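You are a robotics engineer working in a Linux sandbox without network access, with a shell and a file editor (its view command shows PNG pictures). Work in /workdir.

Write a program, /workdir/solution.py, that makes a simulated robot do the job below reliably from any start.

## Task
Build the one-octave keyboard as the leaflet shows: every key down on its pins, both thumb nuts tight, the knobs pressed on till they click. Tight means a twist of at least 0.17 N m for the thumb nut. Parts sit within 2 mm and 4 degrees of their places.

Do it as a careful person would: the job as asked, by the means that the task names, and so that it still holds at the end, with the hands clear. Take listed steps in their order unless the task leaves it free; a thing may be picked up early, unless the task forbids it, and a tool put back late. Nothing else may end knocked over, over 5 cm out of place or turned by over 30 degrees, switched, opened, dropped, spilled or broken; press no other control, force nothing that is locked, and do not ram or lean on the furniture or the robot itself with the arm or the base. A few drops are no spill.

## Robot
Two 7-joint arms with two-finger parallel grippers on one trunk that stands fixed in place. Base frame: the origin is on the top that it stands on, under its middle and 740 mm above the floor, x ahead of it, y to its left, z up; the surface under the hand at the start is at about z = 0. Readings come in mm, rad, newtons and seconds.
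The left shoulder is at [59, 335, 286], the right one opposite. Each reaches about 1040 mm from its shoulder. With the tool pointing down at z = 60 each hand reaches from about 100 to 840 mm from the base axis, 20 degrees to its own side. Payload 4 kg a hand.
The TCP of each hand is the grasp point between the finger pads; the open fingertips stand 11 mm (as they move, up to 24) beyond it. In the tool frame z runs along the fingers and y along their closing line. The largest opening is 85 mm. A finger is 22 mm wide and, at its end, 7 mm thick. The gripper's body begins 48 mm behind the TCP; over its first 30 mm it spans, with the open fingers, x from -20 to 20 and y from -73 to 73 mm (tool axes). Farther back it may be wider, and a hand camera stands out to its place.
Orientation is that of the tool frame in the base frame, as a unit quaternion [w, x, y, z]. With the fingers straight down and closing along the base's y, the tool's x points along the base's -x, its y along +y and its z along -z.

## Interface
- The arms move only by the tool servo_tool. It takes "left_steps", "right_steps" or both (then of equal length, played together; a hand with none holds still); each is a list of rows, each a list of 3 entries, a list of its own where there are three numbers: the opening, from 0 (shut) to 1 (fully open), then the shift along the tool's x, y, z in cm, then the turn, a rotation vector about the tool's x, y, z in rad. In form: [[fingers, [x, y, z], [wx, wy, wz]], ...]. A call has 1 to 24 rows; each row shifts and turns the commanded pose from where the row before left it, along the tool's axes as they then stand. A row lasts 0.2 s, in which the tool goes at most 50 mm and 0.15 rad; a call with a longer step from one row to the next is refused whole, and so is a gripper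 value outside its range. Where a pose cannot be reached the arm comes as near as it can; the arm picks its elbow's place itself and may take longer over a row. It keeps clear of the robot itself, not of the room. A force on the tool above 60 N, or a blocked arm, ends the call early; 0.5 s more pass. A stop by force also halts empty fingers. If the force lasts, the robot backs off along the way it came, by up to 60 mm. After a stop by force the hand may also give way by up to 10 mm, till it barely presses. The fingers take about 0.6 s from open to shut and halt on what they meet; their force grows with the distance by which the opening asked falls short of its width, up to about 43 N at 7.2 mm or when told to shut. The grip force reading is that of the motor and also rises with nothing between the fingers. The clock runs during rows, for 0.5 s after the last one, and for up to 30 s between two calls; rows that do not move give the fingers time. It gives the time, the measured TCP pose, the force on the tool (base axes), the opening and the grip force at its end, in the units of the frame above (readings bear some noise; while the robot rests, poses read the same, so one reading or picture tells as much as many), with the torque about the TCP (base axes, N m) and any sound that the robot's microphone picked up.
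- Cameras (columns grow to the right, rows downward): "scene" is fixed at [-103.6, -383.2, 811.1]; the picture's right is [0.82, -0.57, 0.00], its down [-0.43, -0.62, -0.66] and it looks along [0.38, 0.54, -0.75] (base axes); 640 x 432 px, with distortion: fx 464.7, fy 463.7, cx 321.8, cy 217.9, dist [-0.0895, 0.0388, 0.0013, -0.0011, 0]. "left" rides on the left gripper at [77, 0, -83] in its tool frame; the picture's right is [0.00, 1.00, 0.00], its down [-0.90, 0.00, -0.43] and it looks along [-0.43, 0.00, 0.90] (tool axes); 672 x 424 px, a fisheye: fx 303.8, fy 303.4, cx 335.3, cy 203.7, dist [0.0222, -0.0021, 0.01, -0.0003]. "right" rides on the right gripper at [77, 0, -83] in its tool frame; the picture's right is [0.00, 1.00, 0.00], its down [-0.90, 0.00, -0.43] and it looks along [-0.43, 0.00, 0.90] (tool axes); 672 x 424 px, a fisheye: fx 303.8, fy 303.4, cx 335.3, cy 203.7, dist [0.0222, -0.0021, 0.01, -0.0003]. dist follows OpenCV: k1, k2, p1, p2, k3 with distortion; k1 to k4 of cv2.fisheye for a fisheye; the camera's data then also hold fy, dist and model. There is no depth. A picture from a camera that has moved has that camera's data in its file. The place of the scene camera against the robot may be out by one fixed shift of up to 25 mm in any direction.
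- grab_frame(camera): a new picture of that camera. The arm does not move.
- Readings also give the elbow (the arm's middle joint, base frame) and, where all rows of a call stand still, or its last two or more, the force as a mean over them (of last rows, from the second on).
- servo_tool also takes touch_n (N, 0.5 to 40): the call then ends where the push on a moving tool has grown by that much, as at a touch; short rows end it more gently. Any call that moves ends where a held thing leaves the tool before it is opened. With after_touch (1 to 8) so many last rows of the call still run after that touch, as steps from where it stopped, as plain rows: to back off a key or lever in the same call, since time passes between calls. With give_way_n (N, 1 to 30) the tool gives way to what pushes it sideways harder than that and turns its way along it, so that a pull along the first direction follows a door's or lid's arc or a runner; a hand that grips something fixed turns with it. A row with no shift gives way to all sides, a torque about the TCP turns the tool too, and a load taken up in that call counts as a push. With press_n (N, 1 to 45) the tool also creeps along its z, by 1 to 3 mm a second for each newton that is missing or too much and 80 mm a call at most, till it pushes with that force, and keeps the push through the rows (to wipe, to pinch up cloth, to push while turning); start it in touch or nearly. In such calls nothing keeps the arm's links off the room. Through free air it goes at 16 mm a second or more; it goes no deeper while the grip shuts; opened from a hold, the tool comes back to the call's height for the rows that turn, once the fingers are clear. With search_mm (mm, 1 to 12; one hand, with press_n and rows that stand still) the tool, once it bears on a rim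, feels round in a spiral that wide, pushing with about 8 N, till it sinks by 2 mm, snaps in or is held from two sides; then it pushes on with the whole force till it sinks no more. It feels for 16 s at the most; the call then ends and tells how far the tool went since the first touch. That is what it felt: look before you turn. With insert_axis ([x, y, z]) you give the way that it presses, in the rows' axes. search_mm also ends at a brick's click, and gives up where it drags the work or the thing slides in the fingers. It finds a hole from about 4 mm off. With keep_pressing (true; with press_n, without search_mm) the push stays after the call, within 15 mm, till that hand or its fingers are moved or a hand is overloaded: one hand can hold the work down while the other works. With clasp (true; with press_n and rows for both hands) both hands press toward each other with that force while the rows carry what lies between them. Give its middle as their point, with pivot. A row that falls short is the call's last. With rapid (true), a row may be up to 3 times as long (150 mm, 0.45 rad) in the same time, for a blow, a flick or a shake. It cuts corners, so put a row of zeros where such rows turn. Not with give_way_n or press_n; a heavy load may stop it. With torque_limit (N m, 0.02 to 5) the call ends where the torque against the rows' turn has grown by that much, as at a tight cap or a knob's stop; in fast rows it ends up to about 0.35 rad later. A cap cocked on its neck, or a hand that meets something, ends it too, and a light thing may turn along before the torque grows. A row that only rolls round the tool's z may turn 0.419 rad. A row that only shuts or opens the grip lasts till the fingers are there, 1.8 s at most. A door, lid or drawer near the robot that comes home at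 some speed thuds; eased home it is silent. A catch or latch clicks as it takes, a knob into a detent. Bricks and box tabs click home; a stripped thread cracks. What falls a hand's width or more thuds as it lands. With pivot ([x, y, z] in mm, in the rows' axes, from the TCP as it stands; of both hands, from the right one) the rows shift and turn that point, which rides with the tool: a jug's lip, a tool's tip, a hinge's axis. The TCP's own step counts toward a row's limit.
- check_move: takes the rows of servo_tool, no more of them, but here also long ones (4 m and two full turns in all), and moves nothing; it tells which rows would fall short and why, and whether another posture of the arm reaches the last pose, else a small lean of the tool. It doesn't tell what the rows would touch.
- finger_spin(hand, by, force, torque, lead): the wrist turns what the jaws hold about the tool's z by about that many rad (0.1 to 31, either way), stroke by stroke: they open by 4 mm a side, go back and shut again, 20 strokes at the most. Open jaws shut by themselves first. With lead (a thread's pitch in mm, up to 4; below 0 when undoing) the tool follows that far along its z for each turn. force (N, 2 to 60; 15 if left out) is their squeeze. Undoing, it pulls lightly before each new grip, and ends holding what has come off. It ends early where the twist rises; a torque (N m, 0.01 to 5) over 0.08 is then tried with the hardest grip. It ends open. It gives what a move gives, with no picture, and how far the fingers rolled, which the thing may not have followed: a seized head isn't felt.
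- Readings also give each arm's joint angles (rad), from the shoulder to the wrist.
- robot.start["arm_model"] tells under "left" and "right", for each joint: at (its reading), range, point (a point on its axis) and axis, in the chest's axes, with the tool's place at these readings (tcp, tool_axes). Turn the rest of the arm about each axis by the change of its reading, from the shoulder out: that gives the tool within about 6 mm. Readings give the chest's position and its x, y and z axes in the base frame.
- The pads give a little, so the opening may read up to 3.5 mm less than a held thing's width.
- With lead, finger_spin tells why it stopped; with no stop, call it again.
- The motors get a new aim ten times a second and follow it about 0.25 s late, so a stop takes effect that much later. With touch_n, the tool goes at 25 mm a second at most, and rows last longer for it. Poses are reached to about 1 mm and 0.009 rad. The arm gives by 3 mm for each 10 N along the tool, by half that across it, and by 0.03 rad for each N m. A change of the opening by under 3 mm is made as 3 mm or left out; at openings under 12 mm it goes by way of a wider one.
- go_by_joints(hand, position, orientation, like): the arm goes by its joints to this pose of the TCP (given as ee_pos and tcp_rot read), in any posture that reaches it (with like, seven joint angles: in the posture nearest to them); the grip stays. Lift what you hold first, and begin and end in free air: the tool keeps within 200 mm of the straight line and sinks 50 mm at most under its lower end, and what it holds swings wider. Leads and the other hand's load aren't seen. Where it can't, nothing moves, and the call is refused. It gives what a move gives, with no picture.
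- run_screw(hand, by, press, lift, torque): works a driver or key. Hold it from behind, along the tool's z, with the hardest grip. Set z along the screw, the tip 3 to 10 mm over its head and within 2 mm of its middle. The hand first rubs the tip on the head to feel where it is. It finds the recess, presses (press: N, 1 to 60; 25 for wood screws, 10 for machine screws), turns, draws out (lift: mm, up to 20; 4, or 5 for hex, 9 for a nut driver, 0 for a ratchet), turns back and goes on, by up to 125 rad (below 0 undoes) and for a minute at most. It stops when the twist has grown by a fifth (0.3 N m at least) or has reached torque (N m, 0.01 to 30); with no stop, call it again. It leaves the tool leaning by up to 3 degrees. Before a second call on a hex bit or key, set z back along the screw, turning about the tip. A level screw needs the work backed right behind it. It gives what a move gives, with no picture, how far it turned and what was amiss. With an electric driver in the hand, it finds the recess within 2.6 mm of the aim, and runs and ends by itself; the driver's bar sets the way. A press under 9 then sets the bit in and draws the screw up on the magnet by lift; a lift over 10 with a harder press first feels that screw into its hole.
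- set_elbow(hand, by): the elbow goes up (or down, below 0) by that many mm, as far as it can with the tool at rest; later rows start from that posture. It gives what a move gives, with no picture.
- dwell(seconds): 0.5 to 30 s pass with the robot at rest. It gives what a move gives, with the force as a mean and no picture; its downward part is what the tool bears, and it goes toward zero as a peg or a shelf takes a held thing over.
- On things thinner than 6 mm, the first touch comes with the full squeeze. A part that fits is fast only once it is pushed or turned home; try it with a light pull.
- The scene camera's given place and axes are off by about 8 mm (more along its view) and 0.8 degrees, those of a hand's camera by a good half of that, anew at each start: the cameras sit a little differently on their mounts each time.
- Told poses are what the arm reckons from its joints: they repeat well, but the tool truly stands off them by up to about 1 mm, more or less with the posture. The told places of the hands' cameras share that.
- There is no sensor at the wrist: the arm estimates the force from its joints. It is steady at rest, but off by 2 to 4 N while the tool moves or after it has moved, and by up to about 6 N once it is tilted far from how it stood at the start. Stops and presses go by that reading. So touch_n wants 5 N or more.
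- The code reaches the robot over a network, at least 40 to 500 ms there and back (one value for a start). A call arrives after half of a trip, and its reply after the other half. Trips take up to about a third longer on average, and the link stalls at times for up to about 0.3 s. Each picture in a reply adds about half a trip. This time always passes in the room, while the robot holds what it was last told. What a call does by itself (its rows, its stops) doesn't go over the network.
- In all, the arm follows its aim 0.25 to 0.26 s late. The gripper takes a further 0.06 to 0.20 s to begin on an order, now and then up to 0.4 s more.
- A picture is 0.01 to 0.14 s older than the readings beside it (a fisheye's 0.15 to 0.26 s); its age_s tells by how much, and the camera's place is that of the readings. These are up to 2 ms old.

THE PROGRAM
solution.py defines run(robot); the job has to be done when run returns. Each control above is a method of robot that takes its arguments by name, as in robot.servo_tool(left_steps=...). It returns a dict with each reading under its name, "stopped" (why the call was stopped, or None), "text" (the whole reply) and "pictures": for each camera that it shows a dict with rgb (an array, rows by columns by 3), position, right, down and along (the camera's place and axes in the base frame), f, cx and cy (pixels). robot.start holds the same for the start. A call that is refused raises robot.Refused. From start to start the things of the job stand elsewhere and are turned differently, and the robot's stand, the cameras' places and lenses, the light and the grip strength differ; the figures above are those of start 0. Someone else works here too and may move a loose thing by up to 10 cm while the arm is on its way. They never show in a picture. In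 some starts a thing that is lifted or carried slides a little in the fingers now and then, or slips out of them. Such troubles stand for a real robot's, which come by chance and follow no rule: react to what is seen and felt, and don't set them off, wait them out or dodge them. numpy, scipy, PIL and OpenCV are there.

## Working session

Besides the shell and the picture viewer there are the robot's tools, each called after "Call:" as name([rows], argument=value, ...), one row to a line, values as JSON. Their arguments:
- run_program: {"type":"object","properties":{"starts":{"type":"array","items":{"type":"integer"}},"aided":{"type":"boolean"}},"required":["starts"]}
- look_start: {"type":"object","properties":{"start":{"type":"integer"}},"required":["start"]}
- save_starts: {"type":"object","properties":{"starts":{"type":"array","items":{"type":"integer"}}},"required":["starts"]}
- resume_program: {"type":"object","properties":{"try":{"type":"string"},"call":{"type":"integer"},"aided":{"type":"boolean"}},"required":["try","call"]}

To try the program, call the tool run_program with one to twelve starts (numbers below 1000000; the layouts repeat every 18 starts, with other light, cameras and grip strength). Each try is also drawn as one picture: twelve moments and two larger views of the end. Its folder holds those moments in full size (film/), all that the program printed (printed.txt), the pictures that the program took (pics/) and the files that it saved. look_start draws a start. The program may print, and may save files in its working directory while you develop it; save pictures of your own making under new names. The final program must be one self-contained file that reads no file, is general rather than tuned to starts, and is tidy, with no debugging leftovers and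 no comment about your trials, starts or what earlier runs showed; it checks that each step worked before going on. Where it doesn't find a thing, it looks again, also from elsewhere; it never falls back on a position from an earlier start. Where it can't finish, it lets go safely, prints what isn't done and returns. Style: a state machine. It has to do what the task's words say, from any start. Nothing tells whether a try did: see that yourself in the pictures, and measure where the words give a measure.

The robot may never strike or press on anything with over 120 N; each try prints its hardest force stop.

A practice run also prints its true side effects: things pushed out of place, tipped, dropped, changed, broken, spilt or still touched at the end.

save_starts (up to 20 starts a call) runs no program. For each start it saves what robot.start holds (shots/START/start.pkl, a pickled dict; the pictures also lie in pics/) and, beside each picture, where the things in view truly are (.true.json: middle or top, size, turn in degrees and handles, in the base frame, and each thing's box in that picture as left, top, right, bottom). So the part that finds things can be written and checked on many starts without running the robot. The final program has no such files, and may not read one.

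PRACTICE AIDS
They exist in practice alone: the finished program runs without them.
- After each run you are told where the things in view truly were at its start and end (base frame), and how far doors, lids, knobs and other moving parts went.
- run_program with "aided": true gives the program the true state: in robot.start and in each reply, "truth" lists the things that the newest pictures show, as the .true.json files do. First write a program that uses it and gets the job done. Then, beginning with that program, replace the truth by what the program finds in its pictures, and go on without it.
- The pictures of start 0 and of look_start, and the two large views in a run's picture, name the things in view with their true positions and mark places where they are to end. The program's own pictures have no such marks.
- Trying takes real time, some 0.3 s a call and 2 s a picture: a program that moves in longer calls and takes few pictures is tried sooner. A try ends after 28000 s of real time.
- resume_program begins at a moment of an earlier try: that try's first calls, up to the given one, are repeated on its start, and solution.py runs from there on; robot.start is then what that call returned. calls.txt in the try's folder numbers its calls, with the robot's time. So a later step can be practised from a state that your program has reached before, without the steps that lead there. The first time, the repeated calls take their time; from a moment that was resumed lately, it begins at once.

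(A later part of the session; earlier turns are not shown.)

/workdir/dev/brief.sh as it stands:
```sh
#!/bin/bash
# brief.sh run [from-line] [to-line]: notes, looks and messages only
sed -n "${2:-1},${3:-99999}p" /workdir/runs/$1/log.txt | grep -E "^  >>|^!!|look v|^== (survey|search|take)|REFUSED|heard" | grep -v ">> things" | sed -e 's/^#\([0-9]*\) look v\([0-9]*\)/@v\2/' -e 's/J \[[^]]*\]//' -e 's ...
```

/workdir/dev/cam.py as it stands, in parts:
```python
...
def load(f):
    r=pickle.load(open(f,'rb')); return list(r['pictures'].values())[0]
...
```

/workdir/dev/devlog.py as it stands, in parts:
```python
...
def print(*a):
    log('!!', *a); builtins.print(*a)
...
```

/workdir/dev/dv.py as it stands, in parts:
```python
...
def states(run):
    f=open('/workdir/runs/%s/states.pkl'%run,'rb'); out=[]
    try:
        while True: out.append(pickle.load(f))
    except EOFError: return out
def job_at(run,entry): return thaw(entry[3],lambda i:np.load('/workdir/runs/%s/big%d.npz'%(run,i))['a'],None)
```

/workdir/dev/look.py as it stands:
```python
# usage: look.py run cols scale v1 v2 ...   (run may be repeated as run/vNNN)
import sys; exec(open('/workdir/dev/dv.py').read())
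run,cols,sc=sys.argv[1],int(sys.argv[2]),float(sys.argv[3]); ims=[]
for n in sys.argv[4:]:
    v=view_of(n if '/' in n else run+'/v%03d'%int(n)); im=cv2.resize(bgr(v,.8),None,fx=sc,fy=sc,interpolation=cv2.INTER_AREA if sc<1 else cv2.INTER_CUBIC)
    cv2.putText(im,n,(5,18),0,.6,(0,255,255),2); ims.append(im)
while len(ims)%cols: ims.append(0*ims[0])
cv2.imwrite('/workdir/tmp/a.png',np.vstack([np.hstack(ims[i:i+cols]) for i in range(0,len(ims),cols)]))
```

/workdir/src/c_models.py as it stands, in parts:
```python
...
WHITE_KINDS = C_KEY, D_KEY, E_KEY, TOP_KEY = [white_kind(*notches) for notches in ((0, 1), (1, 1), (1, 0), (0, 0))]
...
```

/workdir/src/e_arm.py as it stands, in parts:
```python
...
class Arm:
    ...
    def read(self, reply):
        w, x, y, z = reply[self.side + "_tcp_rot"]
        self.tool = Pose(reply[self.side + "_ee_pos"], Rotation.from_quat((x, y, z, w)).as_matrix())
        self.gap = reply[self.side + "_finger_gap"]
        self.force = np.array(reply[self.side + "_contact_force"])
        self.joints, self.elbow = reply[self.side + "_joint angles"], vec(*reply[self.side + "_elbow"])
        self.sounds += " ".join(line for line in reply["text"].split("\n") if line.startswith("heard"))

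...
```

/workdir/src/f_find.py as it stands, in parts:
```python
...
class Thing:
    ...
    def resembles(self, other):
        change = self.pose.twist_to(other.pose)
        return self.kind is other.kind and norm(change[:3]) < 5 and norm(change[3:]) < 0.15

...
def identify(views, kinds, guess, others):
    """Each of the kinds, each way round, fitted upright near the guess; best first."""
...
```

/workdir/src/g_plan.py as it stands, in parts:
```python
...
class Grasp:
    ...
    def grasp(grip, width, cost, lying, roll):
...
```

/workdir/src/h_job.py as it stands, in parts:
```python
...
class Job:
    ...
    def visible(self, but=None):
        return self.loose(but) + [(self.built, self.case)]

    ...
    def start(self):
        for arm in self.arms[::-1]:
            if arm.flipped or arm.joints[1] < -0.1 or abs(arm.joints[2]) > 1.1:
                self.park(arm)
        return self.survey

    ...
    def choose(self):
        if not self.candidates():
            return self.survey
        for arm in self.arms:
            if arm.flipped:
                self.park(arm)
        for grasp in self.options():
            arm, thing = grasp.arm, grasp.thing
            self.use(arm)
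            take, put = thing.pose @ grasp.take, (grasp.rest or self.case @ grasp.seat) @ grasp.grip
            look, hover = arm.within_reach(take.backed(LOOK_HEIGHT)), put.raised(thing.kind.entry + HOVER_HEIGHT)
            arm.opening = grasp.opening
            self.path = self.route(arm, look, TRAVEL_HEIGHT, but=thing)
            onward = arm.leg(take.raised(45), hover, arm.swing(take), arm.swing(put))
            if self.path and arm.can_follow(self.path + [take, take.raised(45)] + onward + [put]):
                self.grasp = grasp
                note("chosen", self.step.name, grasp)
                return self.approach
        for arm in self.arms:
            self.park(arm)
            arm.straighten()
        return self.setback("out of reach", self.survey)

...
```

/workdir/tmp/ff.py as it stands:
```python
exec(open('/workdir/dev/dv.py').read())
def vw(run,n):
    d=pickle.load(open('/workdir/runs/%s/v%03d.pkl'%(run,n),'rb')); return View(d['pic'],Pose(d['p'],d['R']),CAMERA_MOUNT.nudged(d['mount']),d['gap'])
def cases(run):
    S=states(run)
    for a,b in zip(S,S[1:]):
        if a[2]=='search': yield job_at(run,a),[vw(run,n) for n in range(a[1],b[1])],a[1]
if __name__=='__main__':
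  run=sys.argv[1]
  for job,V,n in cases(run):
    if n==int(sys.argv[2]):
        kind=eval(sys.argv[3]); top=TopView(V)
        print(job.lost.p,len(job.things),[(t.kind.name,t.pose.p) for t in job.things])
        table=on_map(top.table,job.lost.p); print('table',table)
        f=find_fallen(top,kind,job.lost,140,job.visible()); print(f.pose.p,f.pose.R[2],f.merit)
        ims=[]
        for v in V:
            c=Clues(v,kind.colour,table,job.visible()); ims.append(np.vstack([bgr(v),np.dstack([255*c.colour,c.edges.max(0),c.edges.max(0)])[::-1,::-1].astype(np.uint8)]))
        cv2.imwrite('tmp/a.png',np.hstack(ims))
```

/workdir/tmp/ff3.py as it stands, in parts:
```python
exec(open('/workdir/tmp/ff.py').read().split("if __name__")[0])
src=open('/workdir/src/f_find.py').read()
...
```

```bash
cd /workdir; W=260 dev/brief.sh 014_start2; grep -E "^==|check|go_by" runs/014_start2/log.txt | cut -c1-330 | awk 'NR<14 || NR>60' | head -70
```

```text
== survey (0 done)
@v000 @v001 @v002 @v003 @v004 @v005 @v006 @v007 @v008 @v009 @v010 @v011 @v012  >> right calibrated 0.81 [ 211.35 -409.13 -0. ] yaw 93.5 up [-0. -0. 1.] [ 77.08 4.22 -81.36] yaw 89.4 up [-0. -0.43 0.9 ]
@v013 @v014 @v015  >> left calibrated 0.83 [ 212.12 -410.11 0.62] yaw 93.6 up [0. 0. 1.] [ 81.68 -1.65 -84.52] yaw 89.9 up [ 0.01 -0.43 0.9 ]
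== take_stock (0 done)
 >> shift [ 246.76 -430.11 0.62] yaw 107.9 up [0. 0. 1.] right <case [ 212.12 -410.11 0.62] yaw 93.6 up [0. 0. 1.] m1.00> grip [-27. 68. 54.] lean [ 0. -0.5] open 49 rel 0 cost 6.98
 >> shift [ 246.76 -430.11 0.62] yaw 107.9 up [0. 0. 1.] right <case [ 212.12 -410.11 0.62] yaw 93.6 up [0. 0. 1.] m1.00> grip [-27. 68. 54.] lean [-0. 0.5] open 49 rel 0 cost 6.98
 >> shift [ 246.76 -430.11 0.62] yaw 107.9 up [0. 0. 1.] right <case [ 212.12 -410.11 0.62] yaw 93.6 up [0. 0. 1.] m1.00> grip [-75. 68. 54.] lean [ 0. -0.5] open 43 rel 0 cost 7.77
 >> shift [ 246.76 -430.11 0.62] yaw 107.9 up [0. 0. 1.] right <case [ 212.12 -410.11 0.62] yaw 93.6 up [0. 0. 1.] m1.00> grip [-75. 68. 54.] lean [-0. 0.5] open 43 rel 0 cost 7.77
 >> shift [ 246.76 -430.11 0.62] yaw 107.9 up [0. 0. 1.] right <case [ 212.12 -410.11 0.62] yaw 93.6 up [0. 0. 1.] m1.00> grip [-33. 68. 53.] lean [ 0. -0.75] open 43 rel 0 cost 8.10
 >> shift [ 246.76 -430.11 0.62] yaw 107.9 up [0. 0. 1.] right <case [ 212.12 -410.11 0.62] yaw 93.6 up [0. 0. 1.] m1.00> grip [-33. 68. 53.] lean [-0. 0.75] open 43 rel 0 cost 8.10
 >> shift [ 246.76 -430.11 0.62] yaw 107.9 up [0. 0. 1.] right <case [ 212.12 -410.11 0.62] yaw 93.6 up [0. 0. 1.] m1.00> grip [-81. 68. 53.] lean [ 0. -0.75] open 43 rel 0 cost 8.70
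 >> shift [ 246.76 -430.11 0.62] yaw 107.9 up [0. 0. 1.] right <case [ 212.12 -410.11 0.62] yaw 93.6 up [0. 0. 1.] m1.00> grip [-81. 68. 53.] lean [-0. 0.75] open 43 rel 0 cost 8.70
#122 go_by_joints REFUSED it found no way there; nothing moved
!! white key C: out of reach
== survey (0 done)
@v016 == take_stock (0 done)
!! white key C: not to be seen
== search (0 done)
== survey (0 done)
== take_stock (0 done)
== start (0 done) real 0 cpu 1
#3 r go_by_joints {'position': [182.9, -646.9, 299.9], 'orientation': [np.float64(0.0010000130002535055), np.float64(0.7830101791984947), np.float64(0.6220080861576804), np.float64(0.0)], 'like': [-1.2008342783271564, 0.2, 0, 1.8, 0, 1.2, 2.3018527314766555]} t=9.8 [182.6, -647.1, 300.3] F [0.0, 1.0, 0.5] gap 85.1/0 J [-1.1  0.1
== survey (0 done) real 8 cpu 1
== calibrate (0 done) real 53 cpu 1
== take_stock (0 done) real 144 cpu 20
== shift_case (0 done) real 272 cpu 55
#57 check left hand would fall short: row 1, 2, 3, 4, 5, 6, 7, 8, 9, 10, 11, 12, 13, 14, 15, 16, 17, 18, 19, 20, 21, 22, 23, 24 (row 1: the arm would meet the other arm; short by 39.0 mm and 0.0 rad; another posture of the arm reaches the last pose)
#58 check left hand would fall short: row 1, 2, 3, 4, 5, 6, 7, 8, 9, 10, 11, 12, 13, 14, 15, 16, 17, 18, 19, 20, 21, 22, 23, 24 (row 1: the arm would meet the other arm; short by 39.0 mm and 0.0 rad; another posture of the arm reaches the last pose)
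#59 check left hand would fall short: row 1, 2, 3, 4, 5, 6, 7, 8, 9, 10, 11, 12, 13, 14, 15, 16, 17, 18, 19, 20, 21, 22, 23, 24 (row 1: the arm would meet the other arm; short by 39.0 mm and 0.0 rad; another posture of the arm reaches the last pose)
#60 check left hand would fall short: row 1, 2, 3, 4, 5, 6, 7, 8, 9, 10, 11, 12, 13, 14, 15, 16, 17, 18, 19, 20, 21, 22, 23, 24 (row 1: the arm would meet the other arm; short by 39.0 mm and 0.0 rad; another posture of the arm reaches the last pose)
#61 check left hand would fall short: row 1, 2, 3, 4, 5, 6, 7, 8, 9, 10, 11, 12, 13, 14, 15, 16, 17, 18, 19, 20, 21, 22, 23, 24 (row 1: the arm would meet the other arm; short by 39.0 mm and 0.0 rad; another posture of the arm reaches the last pose)
#62 check left hand would fall short: row 1, 2, 3, 4, 5, 6, 7, 8, 9, 10, 11, 12, 13, 14, 15, 16, 17, 18, 19, 20, 21, 22, 23, 24 (row 1: the arm would meet the other arm; short by 39.0 mm and 0.0 rad; another posture of the arm reaches the last pose)
#63 check left hand would fall short: row 1, 2, 3, 4, 5, 6, 7, 8, 9, 10, 11, 12, 13, 14, 15, 16, 17, 18, 19, 20, 21, 22, 23, 24 (row 1: the arm would meet the other arm; short by 39.0 mm and 0.0 rad; another posture of the arm reaches the last pose)
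#110 check right hand would fall short: row 12, 13, 14, 15, 16, 17, 18, 19, 20, 21, 22, 23, 24 (row 12: the arm would meet the other arm; short by 21.0 mm and 0.279 rad; no clear posture reaches the last pose from here; it does with the tool turned by [0.122, 0.227, 0.0]
#111 check right hand would fall short: row 8, 12, 13, 14, 15, 17, 18, 19 (row 8: the arm would meet the other arm; short by 17.0 mm and 0.14 rad; no clear posture reaches the last pose from here; it does with the tool turned by [0.122, 0.227, 0.0] rad about the base axe
#112 check right hand would fall short: row 3, 5, 6, 7, 8 (row 3: the arm would meet the other arm; short by 11.0 mm and 0.035 rad; no clear posture reaches the last pose from here)
#113 check right hand would fall short: row 13, 14, 15, 16, 17, 18, 19, 20, 21, 22, 23, 24 (row 13: the arm would meet the other arm; short by 10.0 mm and 0.122 rad; no clear posture reaches the last pose from here; it does with the tool turned by [0.122, 0.227, 0.0] rad
#114 check right hand would fall short: row 9, 11, 13, 14, 15, 16, 17, 18, 19 (row 9: the arm would meet the other arm; short by 8.0 mm and 0.052 rad; no clear posture reaches the last pose from here; it does with the tool turned by [0.122, 0.227, 0.0] rad about the base
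#115 check right hand would fall short: row 5, 6, 7, 8, 9 (row 5: the arm would meet the other arm; short by 38.0 mm and 0.087 rad; no clear posture reaches the last pose from here)
#116 check right hand would fall short: row 13, 14, 15, 16, 17, 18, 19, 20, 21, 22, 23, 24 (row 13: the arm would meet the other arm; short by 10.0 mm and 0.122 rad; no clear posture reaches the last pose from here; it does with the tool turned by [0.122, 0.227, 0.0] rad
#117 check right hand would fall short: row 9, 11, 13, 14, 15, 16, 17, 18, 19 (row 9: the arm would meet the other arm; short by 8.0 mm and 0.052 rad; no clear posture reaches the last pose from here; it does with the tool turned by [0.122, 0.227, 0.0] rad about the base
#118 check right hand would fall short: row 5, 6, 7, 8, 9 (row 5: the arm would meet the other arm; short by 38.0 mm and 0.087 rad; no clear posture reaches the last pose from here)
#119 check right hand would fall short: row 5, 6, 7, 8, 9, 10, 11, 12, 13, 14, 15, 16, 17 (row 5: the arm would meet the other arm; short by 13.0 mm and 0.122 rad; no clear posture reaches the last pose from here; it does with the tool turned by [0.244, -0.105, 0.0] rad 
#120 check right hand would fall short: row 5, 6, 7, 8, 9 (row 5: the arm would meet the other arm; short by 38.0 mm and 0.087 rad; no clear posture reaches the last pose from here)
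#121 l go_by_joints {'position': [170.7, -360.0, 146.5], 'orientation': [np.float64(0.0020004431472411075), np.float64(0.9882189147371072), np.float64(-0.15303390076394474), np.float64(0.0)], 'like': [1.4117171633859205, 0.2, 0, 1.8, 0, 1.2, -1.3460327641190415]} t=131.4 [170.8, -359.6, 146.6] F [0.9, 0.5, 0.1] gap 85.1/0 J [ 1.
#122 go_by_joints REFUSED it found no way there; nothing moved
== survey (0 done) real 422 cpu 81
#123 check left hand would fall short: row 1, 2 (row 1: the arm would meet the other arm; short by 24.0 mm and 0.0 rad; no clear posture reaches the last pose from here; it does with the tool turned by [-0.506, 0.157, 0.0] rad about the base axes)
#124 check left hand would fall short: row 1, 2, 3, 4, 5, 6, 7, 8, 9, 10, 11, 12, 13, 14, 15, 16, 17, 18, 19, 20, 21, 22, 23, 24 (row 1: the arm would meet the other arm; short by 79.0 mm and 0.0 rad; another posture of the arm reaches the last pose)
#125 check left hand would fall short: row 1, 2, 3, 4, 5, 6, 7, 8, 9, 10, 11, 12, 13, 14, 15, 16, 17, 18, 19, 20, 21, 22, 23, 24 (row 1: the arm would meet the other arm; short by 79.0 mm and 0.0 rad; another posture of the arm reaches the last pose)
#126 check left hand would fall short: row 1, 2, 3, 4, 5, 6 (row 1: the arm would meet the other arm; short by 34.0 mm and 0.0 rad; another posture of the arm reaches the last pose)
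#127 check left hand would fall short: row 1, 2, 3, 4, 5, 6 (row 1: the arm would meet the other arm; short by 34.0 mm and 0.0 rad; another posture of the arm reaches the last pose)
#128 check left hand would fall short: row 1, 2, 3, 4, 5, 6, 7 (row 1: the arm would meet the other arm; short by 39.0 mm and 0.0 rad; another posture of the arm reaches the last pose)
#129 check left hand would fall short: row 1, 2, 3, 4, 5, 6 (row 1: the arm would meet the other arm; short by 39.0 mm and 0.0 rad; another posture of the arm reaches the last pose)
#130 check left hand would fall short: row 1, 2, 3, 4, 5, 6, 7, 8, 9, 10, 11, 12, 13, 14, 15 (row 1: the arm would meet the other arm; short by 39.0 mm and 0.0 rad; another posture of the arm reaches the last pose)
#131 check left hand would fall short: row 1, 2, 3, 4, 5, 6, 7 (row 1: the arm would meet the other arm; short by 39.0 mm and 0.0 rad; another posture of the arm reaches the last pose)
#132 check left hand would fall short: row 1, 2, 3, 4, 5, 6, 7, 8, 9, 10, 11, 12, 13, 14, 15, 16, 17, 18, 19, 20, 21, 22, 23, 24 (row 1: the arm would meet the other arm; short by 39.0 mm and 0.0 rad; another posture of the arm reaches the last pose)
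#133 check left hand would fall short: row 1, 2, 3, 4, 5, 6, 7, 8, 9, 10, 11, 12, 13, 14, 15, 16, 17, 18, 19, 20, 21, 22, 23, 24 (row 1: the arm would meet the other arm; short by 39.0 mm and 0.0 rad; another posture of the arm reaches the last pose)
#134 check left hand would fall short: row 1, 2, 3, 4, 5, 6, 7, 8, 9, 10, 11, 12, 13, 14, 15, 16, 17, 18, 19, 20, 21, 22, 23, 24 (row 1: the arm would meet the other arm; short by 37.0 mm and 0.0 rad; another posture of the arm reaches the last pose)
#135 check left hand would fall short: row 1, 2, 3, 4, 5, 6, 7, 8, 9, 10, 11, 12, 13, 14, 15, 16, 17, 18, 19, 20, 21, 22, 23, 24 (row 1: the arm would meet the other arm; short by 37.0 mm and 0.0 rad; another posture of the arm reaches the last pose)
#136 check left hand would fall short: row 1, 2, 3, 4, 5, 6, 7, 8, 9, 10, 11, 12, 13, 14, 15, 16, 17, 18, 19, 20, 21, 22, 23, 24 (row 1: the arm would meet the other arm; short by 37.0 mm and 0.0 rad; another posture of the arm reaches the last pose)
#137 check left hand would fall short: row 1, 2, 3, 4, 5, 6, 7, 8, 9, 10, 11, 12, 13, 14, 15, 16, 17, 18, 19, 20, 21, 22, 23, 24 (row 1: the arm would meet the other arm; short by 37.0 mm and 0.0 rad; another posture of the arm reaches the last pose)
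#138 check left hand would fall short: row 1, 2, 3, 4, 5, 6, 7, 8, 9, 10, 11, 12, 13, 14, 15, 16, 17, 18, 19, 20, 21, 22, 23, 24 (row 1: the arm would meet the other arm; short by 37.0 mm and 0.0 rad; another posture of the arm reaches the last pose)
#139 check left hand would fall short: row 1, 2, 3, 4, 5, 6, 7, 8, 9, 10, 11, 12, 13, 14, 15, 16, 17, 18, 19, 20, 21, 22, 23, 24 (row 1: the arm would meet the other arm; short by 37.0 mm and 0.0 rad; another posture of the arm reaches the last pose)
#140 check left hand would fall short: row 1, 2, 3, 4, 5, 6, 7, 8, 9, 10, 11, 12, 13, 14, 15, 16, 17, 18, 19, 20, 21, 22, 23, 24 (row 1: the arm would meet the other arm; short by 37.0 mm and 0.0 rad; another posture of the arm reaches the last pose)
#145 check right hand would fall short: row 1, 2, 3, 4, 5, 6 (row 1: the arm would meet the other arm; short by 23.0 mm and 0.07 rad; no clear posture reaches the last pose from here; it does with the tool turned by [0.07, 0.244, 0.052] rad about the base axes)
#146 check right hand would fall short: row 14, 15, 16, 17, 18, 19, 20, 21, 22, 23, 24 (row 14: the arm would meet the other arm; short by 2.0 mm and 0.052 rad; no clear posture reaches the last pose from here; it does with the tool turned by [0.07, 0.244, 0.052] rad abo
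#147 check right hand would fall short: row 4, 5, 6, 7, 8, 9 (row 4: the arm would meet the other arm; short by 30.0 mm and 0.105 rad; another posture of the arm reaches the last pose)
#148 check right hand would fall short: row 14, 15, 16, 17, 18, 19, 20, 21, 22, 23, 24 (row 14: the arm would meet the other arm; short by 7.0 mm and 0.087 rad; another posture of the arm reaches the last pose)
#149 check right hand would fall short: row 9, 10, 11, 12, 13, 14, 15 (row 9: the arm would meet the other arm; short by 42.0 mm and 0.122 rad; no clear posture reaches the last pose from here)
#150 check right hand would fall short: row 9, 10, 11, 12, 13, 14, 15, 16, 17, 18, 19, 20, 21, 22, 23, 24 (row 9: the arm would meet the other arm; short by 7.0 mm and 0.087 rad; no clear posture reaches the last pose from here)
#151 check right hand would fall short: row 6, 7, 8, 9, 10, 11, 12, 13, 14, 15 (row 6: the arm would meet the other arm; short by 22.0 mm and 0.105 rad; no clear posture reaches the last pose from here; it does with the tool turned by [0.244, -0.087, -0.052] rad about th
#152 check right hand would fall short: row 7, 8, 9, 10, 11, 12, 13, 14, 15, 16, 17, 18, 19, 20, 21, 22, 23, 24 (row 7: the arm would meet the other arm; short by 27.0 mm and 0.262 rad; no clear posture reaches the last pose from here; it does with the tool turned by [0.
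== take_stock (0 done) real 498 cpu 86
== search (0 done) real 508 cpu 96
== survey (0 done) real 508 cpu 96
#155 check left hand would fall short: row 1, 2 (row 1: the arm would meet the other arm; short by 21.0 mm and 0.0 rad; no clear posture reaches the last pose from here; it does with the tool turned by [-0.506, 0.157, 0.0] rad about the base axes)
#156 check left hand would fall short: row 1, 2, 3, 4, 5, 6, 7, 8, 9, 10, 11, 12, 13, 14, 15, 16, 17, 18, 19, 20, 21, 22, 23, 24 (row 1: the arm would meet the other arm; short by 36.0 mm and 0.0 rad; another posture of the arm reaches the last pose)
#157 check left hand would fall short: row 1, 2, 3, 4, 5, 6, 7, 8, 9, 10, 11, 12, 13, 14, 15, 16, 17, 18, 19, 20, 21, 22, 23, 24 (row 1: the arm would meet the other arm; short by 36.0 mm and 0.0 rad; another posture of the arm reaches the last pose)
#158 check left hand would fall short: row 1, 2, 3, 4, 5, 6, 7, 8, 9, 10, 11, 12, 13, 14, 15, 16, 17, 18, 19, 20, 21, 22, 23 (row 1: the arm would meet the other arm; short by 36.0 mm and 0.0 rad; another posture of the arm reaches the last pose)
#159 check left hand would fall short: row 1, 2, 3, 4, 5, 6, 7, 8, 9, 10, 11, 12, 13, 14, 15, 16, 23 (row 1: the arm would meet the other arm; short by 36.0 mm and 0.0 rad; another posture of the arm reaches the last pose)
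#160 check left hand would fall short: row 1, 2, 3, 4, 5, 6, 7, 8, 9, 10, 11, 12, 13, 14, 15, 16 (row 1: the arm would meet the other arm; short by 36.0 mm and 0.0 rad; another posture of the arm reaches the last pose)
#161 check left hand would fall short: row 1, 2, 3, 4, 5, 6, 7, 8, 9, 10, 11 (row 1: the arm would meet the other arm; short by 36.0 mm and 0.0 rad; another posture of the arm reaches the last pose)
#162 check left hand would fall short: row 1, 2, 3, 4, 5, 6, 7, 8, 9, 10, 11, 12, 13, 14, 15, 16, 17, 18, 19, 20, 21, 22, 23, 24 (row 1: the arm would meet the other arm; short by 36.0 mm and 0.0 rad; another posture of the arm reaches the last pose)
#163 check left hand would fall short: row 1, 2, 3, 4, 5, 6, 7, 8, 9, 10, 11, 12, 13, 14, 15 (row 1: the arm would meet the other arm; short by 36.0 mm and 0.0 rad; another posture of the arm reaches the last pose)
#164 check left hand would fall short: row 1, 2, 3, 4, 5, 6, 7, 8, 9, 10, 11, 12, 13, 14, 15, 16, 17, 18, 19, 20, 21, 22, 23, 24 (row 1: the arm would meet the other arm; short by 36.0 mm and 0.0 rad; another posture of the arm reaches the last pose)
#165 check left hand would fall short: row 1, 2, 3, 4, 5, 6, 7, 8, 9, 10, 11, 12, 13, 14, 15, 16, 17, 18, 19, 20, 21, 22, 23, 24 (row 1: the arm would meet the other arm; short by 36.0 mm and 0.0 rad; another posture of the arm reaches the last pose)
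#166 check left hand would fall short: row 1, 2, 3, 4, 5, 6, 7, 8, 9, 10, 11, 12, 13, 14, 15, 16, 17, 18, 19, 20, 21, 22, 23, 24 (row 1: the arm would meet the other arm; short by 34.0 mm and 0.0 rad; another posture of the arm reaches the last pose)
#167 check left hand would fall short: row 1, 2, 3, 4, 5, 6, 7, 8, 9, 10, 11, 12, 13, 14, 15, 16, 17, 18, 19, 20, 21, 22, 23, 24 (row 1: the arm would meet the other arm; short by 34.0 mm and 0.0 rad; another posture of the arm reaches the last pose)
#168 check left hand would fall short: row 1, 2, 3, 4, 5, 6, 7, 8, 9, 10, 11, 12, 13, 14, 15, 16, 17, 18, 19, 20, 21, 22, 23, 24 (row 1: the arm would meet the other arm; short by 34.0 mm and 0.0 rad; another posture of the arm reaches the last pose)
```

View /workdir/runs/014_start2/film.png

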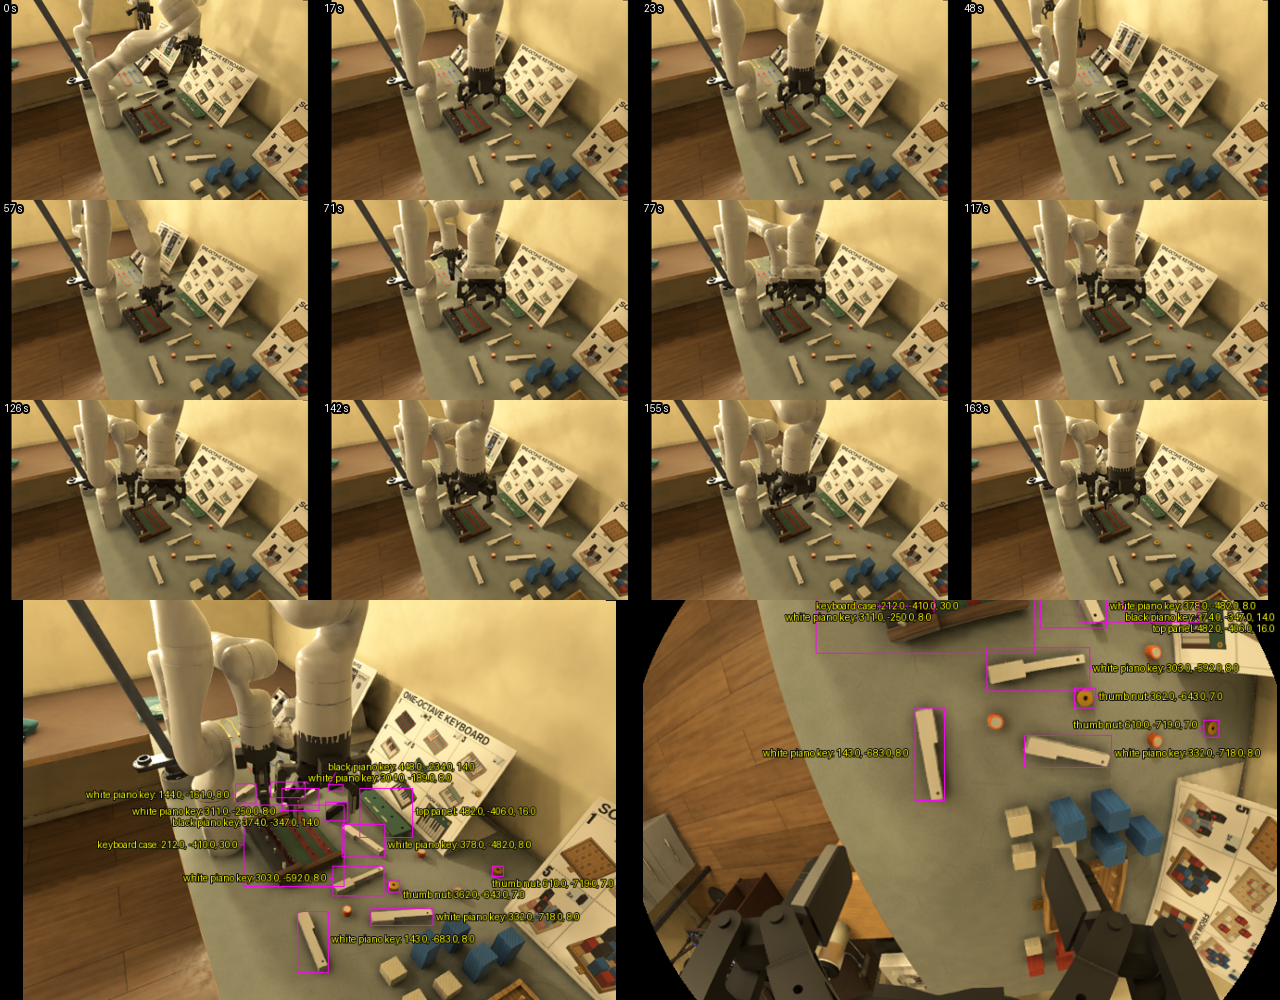

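```bash
cd /workdir && grep -E "^#(3[4-9]|4[0-9]|5[0-7]|121) " runs/014_start2/log.txt | sed -e 's/row 1, 2, 3, 4, 5, 6, 7, 8[0-9, ]*/rows1../' -e "s/{'position.*} t=/t=/" | cut -c1-250; python - <<'EOF'
import pickle
s=pickle.load(open('/workdir/shots/2/start.pkl','rb'))
import json
print(json.dumps(s['arm_model']['left'])[:1500])
EOF
```

```text
#34 r 8 rows  t=34.5 [178.8, -66.5, 300.5] F [1.2, -1.1, -0.3] gap 85.1/0 J [ 0.3  0.3 -0.9  1.7  0.1  1.5  2.6] 
#35 look v009
#37 r 21 rows  t=53.1 [212.3, -450.7, 146.9] F [-0.4, -0.3, 0.1] gap 85.1/0 J [-0.7  0.  -0.   2.5 -0.   0.7  2.3] 
#38 look v010
#40 r 14 rows  t=56.6 [231.1, -458.9, 117.2] F [-0.9, 0.8, -0.9] gap 85.1/0 J [-0.5  0.1  0.1  2.5 -0.   0.5  0.7] 
#41 look v011
#43 r 14 rows  t=60.4 [242.2, -387.9, 147.3] F [-0.9, 0.6, -1.1] gap 85.1/0 J [-0.2 -0.   0.1  2.5  0.   0.7 -1.3] 
#44 look v012
#46 r 11 rows  t=65.9 [183.0, -646.9, 299.0] F [0.3, 0.1, -0.2] gap 85.1/0 J [-0.6  0.1  0.6  1.8 -0.1  1.3 -0.8] 
#48 l 24 rows  t=71.3 [218.5, -243.6, 199.1] F [1.0, 1.4, -0.3] gap 85.1/0 J [ 1.1  0.8 -0.5  1.   0.4  1.4  2. ] 
#49 l 6 rows  t=73.4 [226.4, -347.5, 145.0] F [0.7, 1.2, -0.3] gap 85.1/0 J [ 1.2  1.2 -0.5  0.4  0.4  1.6  2.1] 
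#50 look v013
#52 l 14 rows  t=76.9 [219.3, -356.7, 117.6] F [0.5, 1.1, -0.1] gap 85.1/0 J [ 1.3  1.2 -0.3  0.4  0.3  1.5  0.5] 
#53 look v014
#55 l 14 rows  t=80.9 [170.7, -360.0, 146.5] F [0.5, 1.1, -0.9] gap 85.1/0 J [ 1.4  1.1  0.   0.4 -0.   1.6 -1.1] 
#56 look v015
#57 check left hand would fall short: rows1..(row 1: the arm would meet the other arm; short by 39.0 mm and 0.0 rad; another posture of the arm reaches the last pose)
#121 l go_by_joints t=131.4 [170.8, -359.6, 146.6] F [0.9, 0.5, 0.1] gap 85.1/0 J [ 1.5  1.2  0.4  0.4 -0.4  1.6 -1. ] 
{"at": [0.85748, 0.42603, -0.02374, 1.16448, 0.00942, 1.54968, 2.26317], "range": [[-3.05433, 3.05433], [-2.19911, 2.19911], [-3.05433, 3.05433], [0.03491, 2.53073], [-3.05433, 3.05433], [-2.04204, 2.04204], [-3.05433, 3.05433]], "point": [[60.0, 330.0, -128.3], [64.1, 333.5, 0.0], [125.8, 271.9, 191.6], [177.8, 202.1, 383.2], [305.7, 37.6, 379.2], [373.2, -44.1, 377.2], [373.1, -44.5, 209.7]], "axis": [[0.0, 0.0, -1.0], [0.7562, 0.6543, 0.0], [0.2704, -0.3125, 0.9106], [0.7701, 0.6379, -0.0098], [0.6376, -0.7701, -0.0195], [0.7703, 0.6377, -0.0004], [0.0008, -0.0015, -1.0]], "slides": [false, false, false, false, false, false, false], "tcp": [373.3, -44.7, 67.7], "tool_axes": [[-1.0, 0.0008, -0.0008], [0.0008, 1.0, -0.0015], [0.0008, -0.0015, -1.0]]}
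```

```bash
cd /workdir && cat dev/around.sh; for s in 4 9 14 17; do echo "--- $s"; grep -B14 -A12 "did not get it" runs/014_start$s/log.txt | grep -E ">> (seen|searched|chosen)|gap|look" | sed -e 's/J \[[^]]*\]//' -e "s/{'touch_n': 9}/T/" | tr -s ' ' | cut -c1-170 | head -9; grep -A40 "did not get it" runs/014_start$s/log.txt | grep -m1 searched; done
```

```text
#!/bin/bash
# around.sh run pattern before after
grep -m${5:-1} -B$3 -A$4 -E "$2" /workdir/runs/$1/log.txt | grep -v "^    <" | grep -v "^==" | sed -e 's/J \[[^]]*\]//' -e "s/{'touch_n': \([0-9]*\)}/T\1/" -e 's/stopped in row \([0-9]*\) (.* hand): the force on the tool changed.*/TOUCH r\1/' -e 's/ rv \[[^]]*\]//' | tr -s ' ' | cut -c1-190
--- 4
 >> chosen pitch knob right <knob [ 388.79 -331.98 0.32] yaw -0.1 up [-0. 0. 1.] m0.53> grip [ 0. 0. 28.] lean [-0. -0.] open 34 rel 0 cost 0.00
#555 r 18 rows t=1139.4 [388.9, -332.1, 83.8] F [-1.3, -1.7, 1.0] gap 33.8/0 
#556 look v068
 >> seen <knob [ 389.65 -332.13 0.08] yaw -0.1 up [-0. 0. 1.] m0.76> [ 0.86 -0.15 -0.24 0.01 -0. -0.01]
#557 r 2 rows T t=1141.8 [389.8, -331.9, 47.6] F [-0.9, -0.4, 0.3] gap 33.8/0 
#558 r 2 rows T t=1143.3 [389.7, -332.0, 31.1] F [-0.4, -1.5, -0.5] gap 33.8/0 
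#559 r 2 rows T t=1144.3 [389.7, -331.9, 28.5] F [-0.9, -0.7, 1.1] gap 33.8/0 
#560 r 1 rows t=1145.4 [389.7, -331.9, 28.5] F [-1.0, -0.7, 1.1] gap 0.0/22 
#561 r 1 rows t=1146.6 [389.7, -331.9, 28.4] F [-1.0, -0.7, 1.1] gap 33.8/0 
  >> searched <knob [ 305.93 -341.96    0.79] yaw 96.6 up [ 0. -0.  1.] m0.70> 0 False
--- 9
 >> chosen left thumb nut right <thumb nut [ 531.45 -308.26 -0.39] yaw 0.1 up [0. 0. 1.] m0.53> grip [ 0. 0. 28.] lean [0. 0.] open 38 rel 0 cost 0.02
#537 r 14 rows t=780.6 [531.5, -308.1, 82.5] F [1.6, -0.1, -0.1] gap 38.1/0 
#538 look v074
 >> seen <thumb nut [ 531.05 -308.11 -0.28] yaw 0.1 up [0. 0. 1.] m0.70> [-0.4 0.15 0.11 -0.01 -0.03 1.2 ]
#539 r 2 rows T t=783.1 [531.6, -307.9, 47.8] F [2.0, -0.5, 0.8] gap 38.1/0 
#540 r 2 rows T t=784.6 [530.2, -308.1, 30.8] F [2.6, 0.7, 2.0] gap 38.1/0 
#541 r 2 rows T t=785.6 [532.1, -307.8, 27.8] F [1.0, 1.5, -2.2] gap 38.1/0 
#542 r 2 rows T t=786.7 [531.1, -308.7, 26.7] F [1.0, 0.2, -2.1] gap 38.1/0 
#543 r 2 rows T t=787.7 [530.3, -308.1, 27.7] F [2.9, 0.0, -0.7] gap 38.1/0 
  >> searched <thumb nut [ 545.37 -359.55    0.19] yaw -179.8 up [0. 0. 1.] m0.71> 0 False
--- 14
 >> chosen white key A right <white key1 [207.66 126.38 0.92] yaw -95.2 up [0. 0. 1.] m0.66> grip [ 0. 15. 33.] lean [0. 0.] open 25 rel 2 cost 0.14
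#215 r 8 rows t=414.1 [222.9, 125.3, 88.7] F [-0.4, -0.2, 1.2] gap 24.8/0 
#216 look v034
 >> seen <white key1 [206.67 127.47 0.6 ] yaw -95.7 up [0. 0. 1.] m0.77> [-1. -1.09 -0.31 0.16 0. -7.38]
#217 r 2 rows T t=417.6 [221.2, 125.9, 53.7] F [-0.2, -0.2, 1.4] gap 24.8/0 
#218 r 2 rows T t=419.4 [221.5, 126.1, 36.4] F [0.1, -1.1, 0.9] gap 24.8/0 
#219 r 2 rows T t=420.8 [222.3, 125.8, 33.7] F [1.1, 0.4, 1.0] gap 24.8/0 
#220 r 2 rows T t=422.2 [221.3, 126.5, 34.1] F [0.3, 1.0, 0.4] gap 24.8/0 
#221 r 2 rows T t=423.5 [222.0, 125.7, 34.0] F [-0.1, 1.6, 0.3] gap 24.8/0 
  >> searched <white key1 [129.06 151.98  -1.04] yaw -96.3 up [ 0. -0.  1.] m0.65> 0 False
--- 17
 >> chosen white key C left <white key0 [ 243.23 -233.54 0.14] yaw -86.5 up [0. 0. 1.] m0.76> grip [-3. 15. 33.] lean [-0. -0.] open 31 rel 0 cost 0.14
#58 l 24 rows t=129.3 [257.8, -229.7, 86.3] F [-0.3, 1.4, 0.6] gap 30.7/0 
#59 l 2 rows t=130.5 [258.0, -229.6, 86.5] F [-0.4, 1.5, 0.8] gap 30.7/0 
#60 look v016
 >> seen <white key0 [ 243.01 -234.19 0.3 ] yaw -86.4 up [ 0. -0. 1.] m0.86> [ 0.63 -0.26 0.16 -0.39 -0.01 0.79]
#61 l 2 rows T t=133.5 [258.0, -230.3, 53.0] F [1.0, 1.5, 3.1] gap 30.7/0 
#62 l 2 rows T t=135.2 [258.2, -230.7, 36.8] F [1.2, 0.6, 1.0] gap 30.7/0 
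#63 l 2 rows T t=136.3 [257.1, -230.0, 33.0] F [1.8, 0.3, 1.7] gap 30.7/0 
#64 l 2 rows T t=137.5 [258.0, -230.7, 33.1] F [0.6, 1.9, 1.5] gap 30.7/0 
  >> searched <white key0 [ 157.99 -252.79    0.11] yaw -84.6 up [ 0. -0.  1.] m0.79> 0 False
```

```bash
cd /workdir && for s in 9 16; do echo "--- $s"; grep -B75 -A45 "does not go on" runs/014_start$s/log.txt | grep -E ">> |look|!!" | sed -e 's/^#[0-9]* look //' | tr -s ' ' | cut -c1-150 | tail -32; done; echo --- 12;  grep -B22 -A22 "does not sit" runs/014_start12/log.txt | grep -E ">> |look|!!" | tr -s ' ' | cut -c1-150; echo --- 17; grep -B6 -A1 "not as it was" runs/014_start17/log.txt | grep -E ">> |look|!!" | tr -s ' ' | cut -c1-170
```

```text
--- 9
 >> held [ 0.24 3.35 -0.75 -91.12 0.27 -0.55] 0.66 0.56
 >> case [-0.2 0.54 -0.57 -0.28 0.89 -0.02] 0.89 1261
 >> inserted 18.27 [ 0.51 -0.79 -0.05 5.38 4.87 -1.91] [ 1.1 -0.1 1.1]
v042
 >> held [ 0.08 0.04 0.03 0.76 -0.01 -1.56] 0.82 0.71
 >> case [-0.08 -0.11 0.34 0.31 0.15 4.36] 0.84 1121
 >> inserted 17.65 [ 0.14 -0.49 -0.01 0.35 4.96 2.71] [ 1.5 -1.5 1.2]
v043
 >> held [ 0.05 -0.03 -0.06 -1.26 0.06 -1.13] 0.80 0.72
 >> case [-0.08 -0.13 -0.22 0.27 0.37 -1.66] 0.84 1118
 >> inserted 17.60 [ 0.42 -0.35 -0.04 -0.69 8.02 2.21] [ 1.2 -0.4 1.4]
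v044
 >> held [ 0.01 0.01 -0.04 -0.61 -0.01 -0.94] 0.79 0.70
 >> case [ 0. -0.15 0.1 0.12 0.12 -0.79] 0.84 1111
 >> inserted 17.57 [-0.01 -0.91 -0. -5.19 4.82 1.27] [ 0.2 -0.4 1.4]
v045
 >> held [ 0.02 0.04 -0.06 -1.63 0.09 -0.68] 0.81 0.73
 >> case [ 0.35 -0.02 0.09 0.13 0.11 -0.44] 0.86 1149
 >> inserted 17.54 [ 0.02 0.23 -0. -3.05 -2.11 1.4 ] [0.5 0.7 1.3]
!! black key C#: does not go on its pins
!! black key C#: set down, to be gripped anew
v046
v047
v048
v049
v050
v051
v052
v053
v054
v055
 >> things [<panel [459.64 -60. 17.76] yaw -92.4 up [-0. 0. 1.] m0.67>,
--- 16
 >> held [ 0.49 -3.8 3.94 -33.57 0.83 -0.49] 0.80 0.55
 >> case [ 0.46 -0.18 0.37 0.22 -0.16 -1.11] 0.86 426
 >> inserted 20.42 [ 0.87 -0.39 -0.03 0.62 -9.6 -2.06] [ 0. -0.2 1.3]
v027
 >> held [-0.06 0.46 0.95 20.78 0.04 1.29] 0.82 0.60
 >> case [-0.23 0.29 -0.1 0.07 -0.2 -1.36] 0.81 403
 >> inserted 21.13 [ 0.56 0.09 -0.01 -4.03 1.63 -2.69] [-0.5 -0.2 1.4]
v028
 >> held [ 0.11 1.16 0.47 52.07 0.23 -0.26] 0.84 0.60
 >> case [ 0.26 -0.01 -0.16 -0.17 -0.11 0.94] 0.85 418
 >> inserted 11.31 [ 2.09 -1.69 0.09 3.24 -6.52 -7.45] [-1.2 -0.7 0.9]
v029
 >> held [ 0.09 0.36 0.33 11.62 0.22 -1.45] 0.82 0.58
 >> case [-0.18 0.02 -0.02 -0.04 -0.1 -0.95] 0.82 398
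 >> inserted 12.35 [ 1.49 -1.68 0.09 8.72 -0.07 -6.84] [ 0.5 -1.4 -0.1]
v030
 >> held [-0. 0.11 -0.41 -1.76 0.08 -0.38] 0.84 0.62
 >> case [ 0.16 0.03 0.05 0.2 -0.12 -0.45] 0.81 403
 >> inserted 10.87 [ 1.55 -1.13 0.08 6.59 -4.19 -6.93] [-1.4 0.2 0.4]
!! white key F: does not go on its pins
!! white key F: set down, to be gripped anew
v031
v032
v033
v034
v035
v036
v037
v038
v039
v040
 >> things [<panel [484.11 54.64 17.19] yaw -90.3 up [-0. 0. 1.] m0.66>,
--- 12
 >> held [-0.3 0.05 0.02 -1.51 -0.49 1.31] 0.81 0.53
 >> case [-0.26 -0.09 -0.27 0.75 -1.2 1.5 ] 0.79 1265
 >> inserted 2.48 [-0.25 0.08 -0. -0.96 -1.09 -4.14] [ 1. 0.2 -0.1]
 >> pressed 9 -0.37 [-0.1 0. 0.5] 
#437 look v054
 >> checked [ 0.03 0.17 0.19 -2.5 0.06 -0.08] 0.16
!! black key A#: does not sit right
#443 look v055
#446 look v056
#449 look v057
 >> checked [ 0.06 0.15 0.51 -1.85 -1.45 -0.97] 0.55
 >> chosen panel left <panel [438.15 51.19 17.21] yaw -91.9 up [-0. 0. 1.] m0.62> grip [-24. 0. 21.] lean [-0. -0.] open 66 rel 0 cost 24.44
#454 look v058
 >> seen <panel [438.3 50.6 17.26] yaw -92.0 up [-0. 0. 1.] m0.77> [ 0.58 0.17 0.06 0.05 0.33 -1.51]
--- 17
 >> chosen white key E right <white key2 [275.46 291.19 -0.32] yaw -96.9 up [-0. -0. 1.] m0.77> grip [ 3. 15. 33.] lean [-0. -0.] open 31 rel 2 cost 0.78
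#142 look v026
 >> seen <white key3 [275.85 290.63 -0.18] yaw -97.5 up [-0. -0. 1.] m0.65> [ 0.51 0.46 0.15 -0.01 -0.01 -9.21]
!! white key E: not as it was seen before
 >> chosen white key B right <white key2 [320.74 193.59 -0.08] yaw -101.5 up [-0. 0. 1.] m0.78> grip [ 3. 15. 33.] lean [-0. 0.] open 31 rel 2 cost 0.29
#262 look v040
 >> seen <white key3 [321.22 193.66 -0.19] yaw -101.6 up [-0. 0. 1.] m0.84> [-0.16 0.46 -0.11 0.2 -0. -1.97]
!! white key B: not as it was seen before
```

```bash
cd /workdir && cat > tmp/k1.py <<'EOF'
exec(open('/workdir/tmp/ff.py').read().split("if __name__")[0])
for run in sys.argv[1:]:
    S=states(run); out=[]
    for a,b in zip(S,S[1:]):
        if a[2]=='approach' and b[1]>a[1]:
            job=job_at(run,a); t=job.grasp.thing
            if t.kind in WHITE_KINDS and not t.turns:
                V=[vw(run,a[1])]; r=identify(V,WHITE_KINDS,t.pose,job.visible(t))
                own=max([x.merit for x in r if x.resembles(t)],default=0); riv=max((x for x in r if not x.resembles(t)),key=lambda x:x.merit)
                out.append('v%d k%d %.2f/%.2f(k%d)'%(a[1],WHITE_KINDS.index(t.kind),own,riv.merit,WHITE_KINDS.index(riv.kind)))
    print(run[4:],' | '.join(out),flush=True)
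EOF
(python tmp/k1.py 014_start4 014_start5 014_start9 014_start12 > tmp/o1.txt & python tmp/k1.py 014_start13 014_start14 014_start16 014_start17 > tmp/o2.txt; wait); cat tmp/o1.txt tmp/o2.txt; python dev/look.py 014_start17 3 0.9 26 40 014_start9/v041 014_start9/v045 014_start16/v026 014_start16/v030
```

```text
start4 v16 k0 0.86/0.73(k3) | v19 k1 0.74/0.64(k2) | v22 k2 0.75/0.65(k3) | v25 k0 0.87/0.69(k1) | v28 k1 0.78/0.64(k0) | v31 k1 0.86/0.68(k0) | v34 k2 0.79/0.62(k1) | v37 k3 0.89/0.79(k3)
start5 v16 k0 0.88/0.69(k3) | v19 k1 0.83/0.65(k2) | v22 k2 0.79/0.67(k3) | v25 k0 0.77/0.66(k3) | v28 k1 0.84/0.70(k0) | v31 k1 0.79/0.65(k2) | v34 k2 0.73/0.62(k3) | v37 k3 0.87/0.79(k3)
start9 v16 k0 0.84/0.74(k3) | v19 k1 0.85/0.71(k2) | v22 k2 0.86/0.68(k3) | v25 k0 0.81/0.63(k3) | v28 k1 0.85/0.70(k0) | v31 k1 0.68/0.60(k2) | v34 k2 0.80/0.74(k3) | v37 k3 0.90/0.80(k3)
start12 v16 k0 0.80/0.70(k3) | v19 k1 0.80/0.68(k2) | v22 k2 0.81/0.64(k3) | v25 k0 0.83/0.74(k3) | v28 k1 0.83/0.65(k0) | v31 k1 0.83/0.67(k2) | v34 k2 0.73/0.60(k3) | v37 k3 0.86/0.76(k3)
start13 v16 k0 0.74/0.62(k3) | v19 k1 0.72/0.62(k2) | v22 k2 0.86/0.70(k3) | v25 k0 0.80/0.69(k3) | v30 k1 0.74/0.61(k0) | v33 k1 0.86/0.71(k2) | v36 k2 0.88/0.71(k3) | v39 k3 0.81/0.71(k3)
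start14 v16 k0 0.75/0.66(k3) | v19 k1 0.73/0.64(k2) | v22 k2 0.83/0.67(k1) | v25 k0 0.84/0.65(k1) | v31 k1 0.70/0.54(k2) | v34 k1 0.77/0.66(k2) | v38 k1 0.86/0.69(k2) | v41 k2 0.77/0.63(k3) | v44 k3 0.84/0.76(k3)
start16 v16 k0 0.86/0.70(k3) | v19 k1 0.82/0.68(k2) | v22 k2 0.82/0.65(k1) | v25 k0 0.80/0.65(k3) | v41 k0 0.77/0.67(k3) | v46 k1 0.84/0.66(k2) | v49 k1 0.75/0.58(k2) | v52 k2 0.75/0.69(k3) | v55 k3 0.85/0.75(k3)
start17 v16 k0 0.86/0.73(k3) | v20 k0 0.86/0.69(k3) | v23 k1 0.87/0.68(k2) | v26 k2 0.53/0.65(k3) | v27 k2 0.79/0.58(k1) | v31 k0 0.76/0.66(k3) | v34 k1 0.68/0.61(k2) | v37 k1 0.78/0.71(k2) | v40 k2 0.64/0.84(k3) | v51 k2 0.77/0.60(k1) | v54 k3 0.82/0.63(k0)
```

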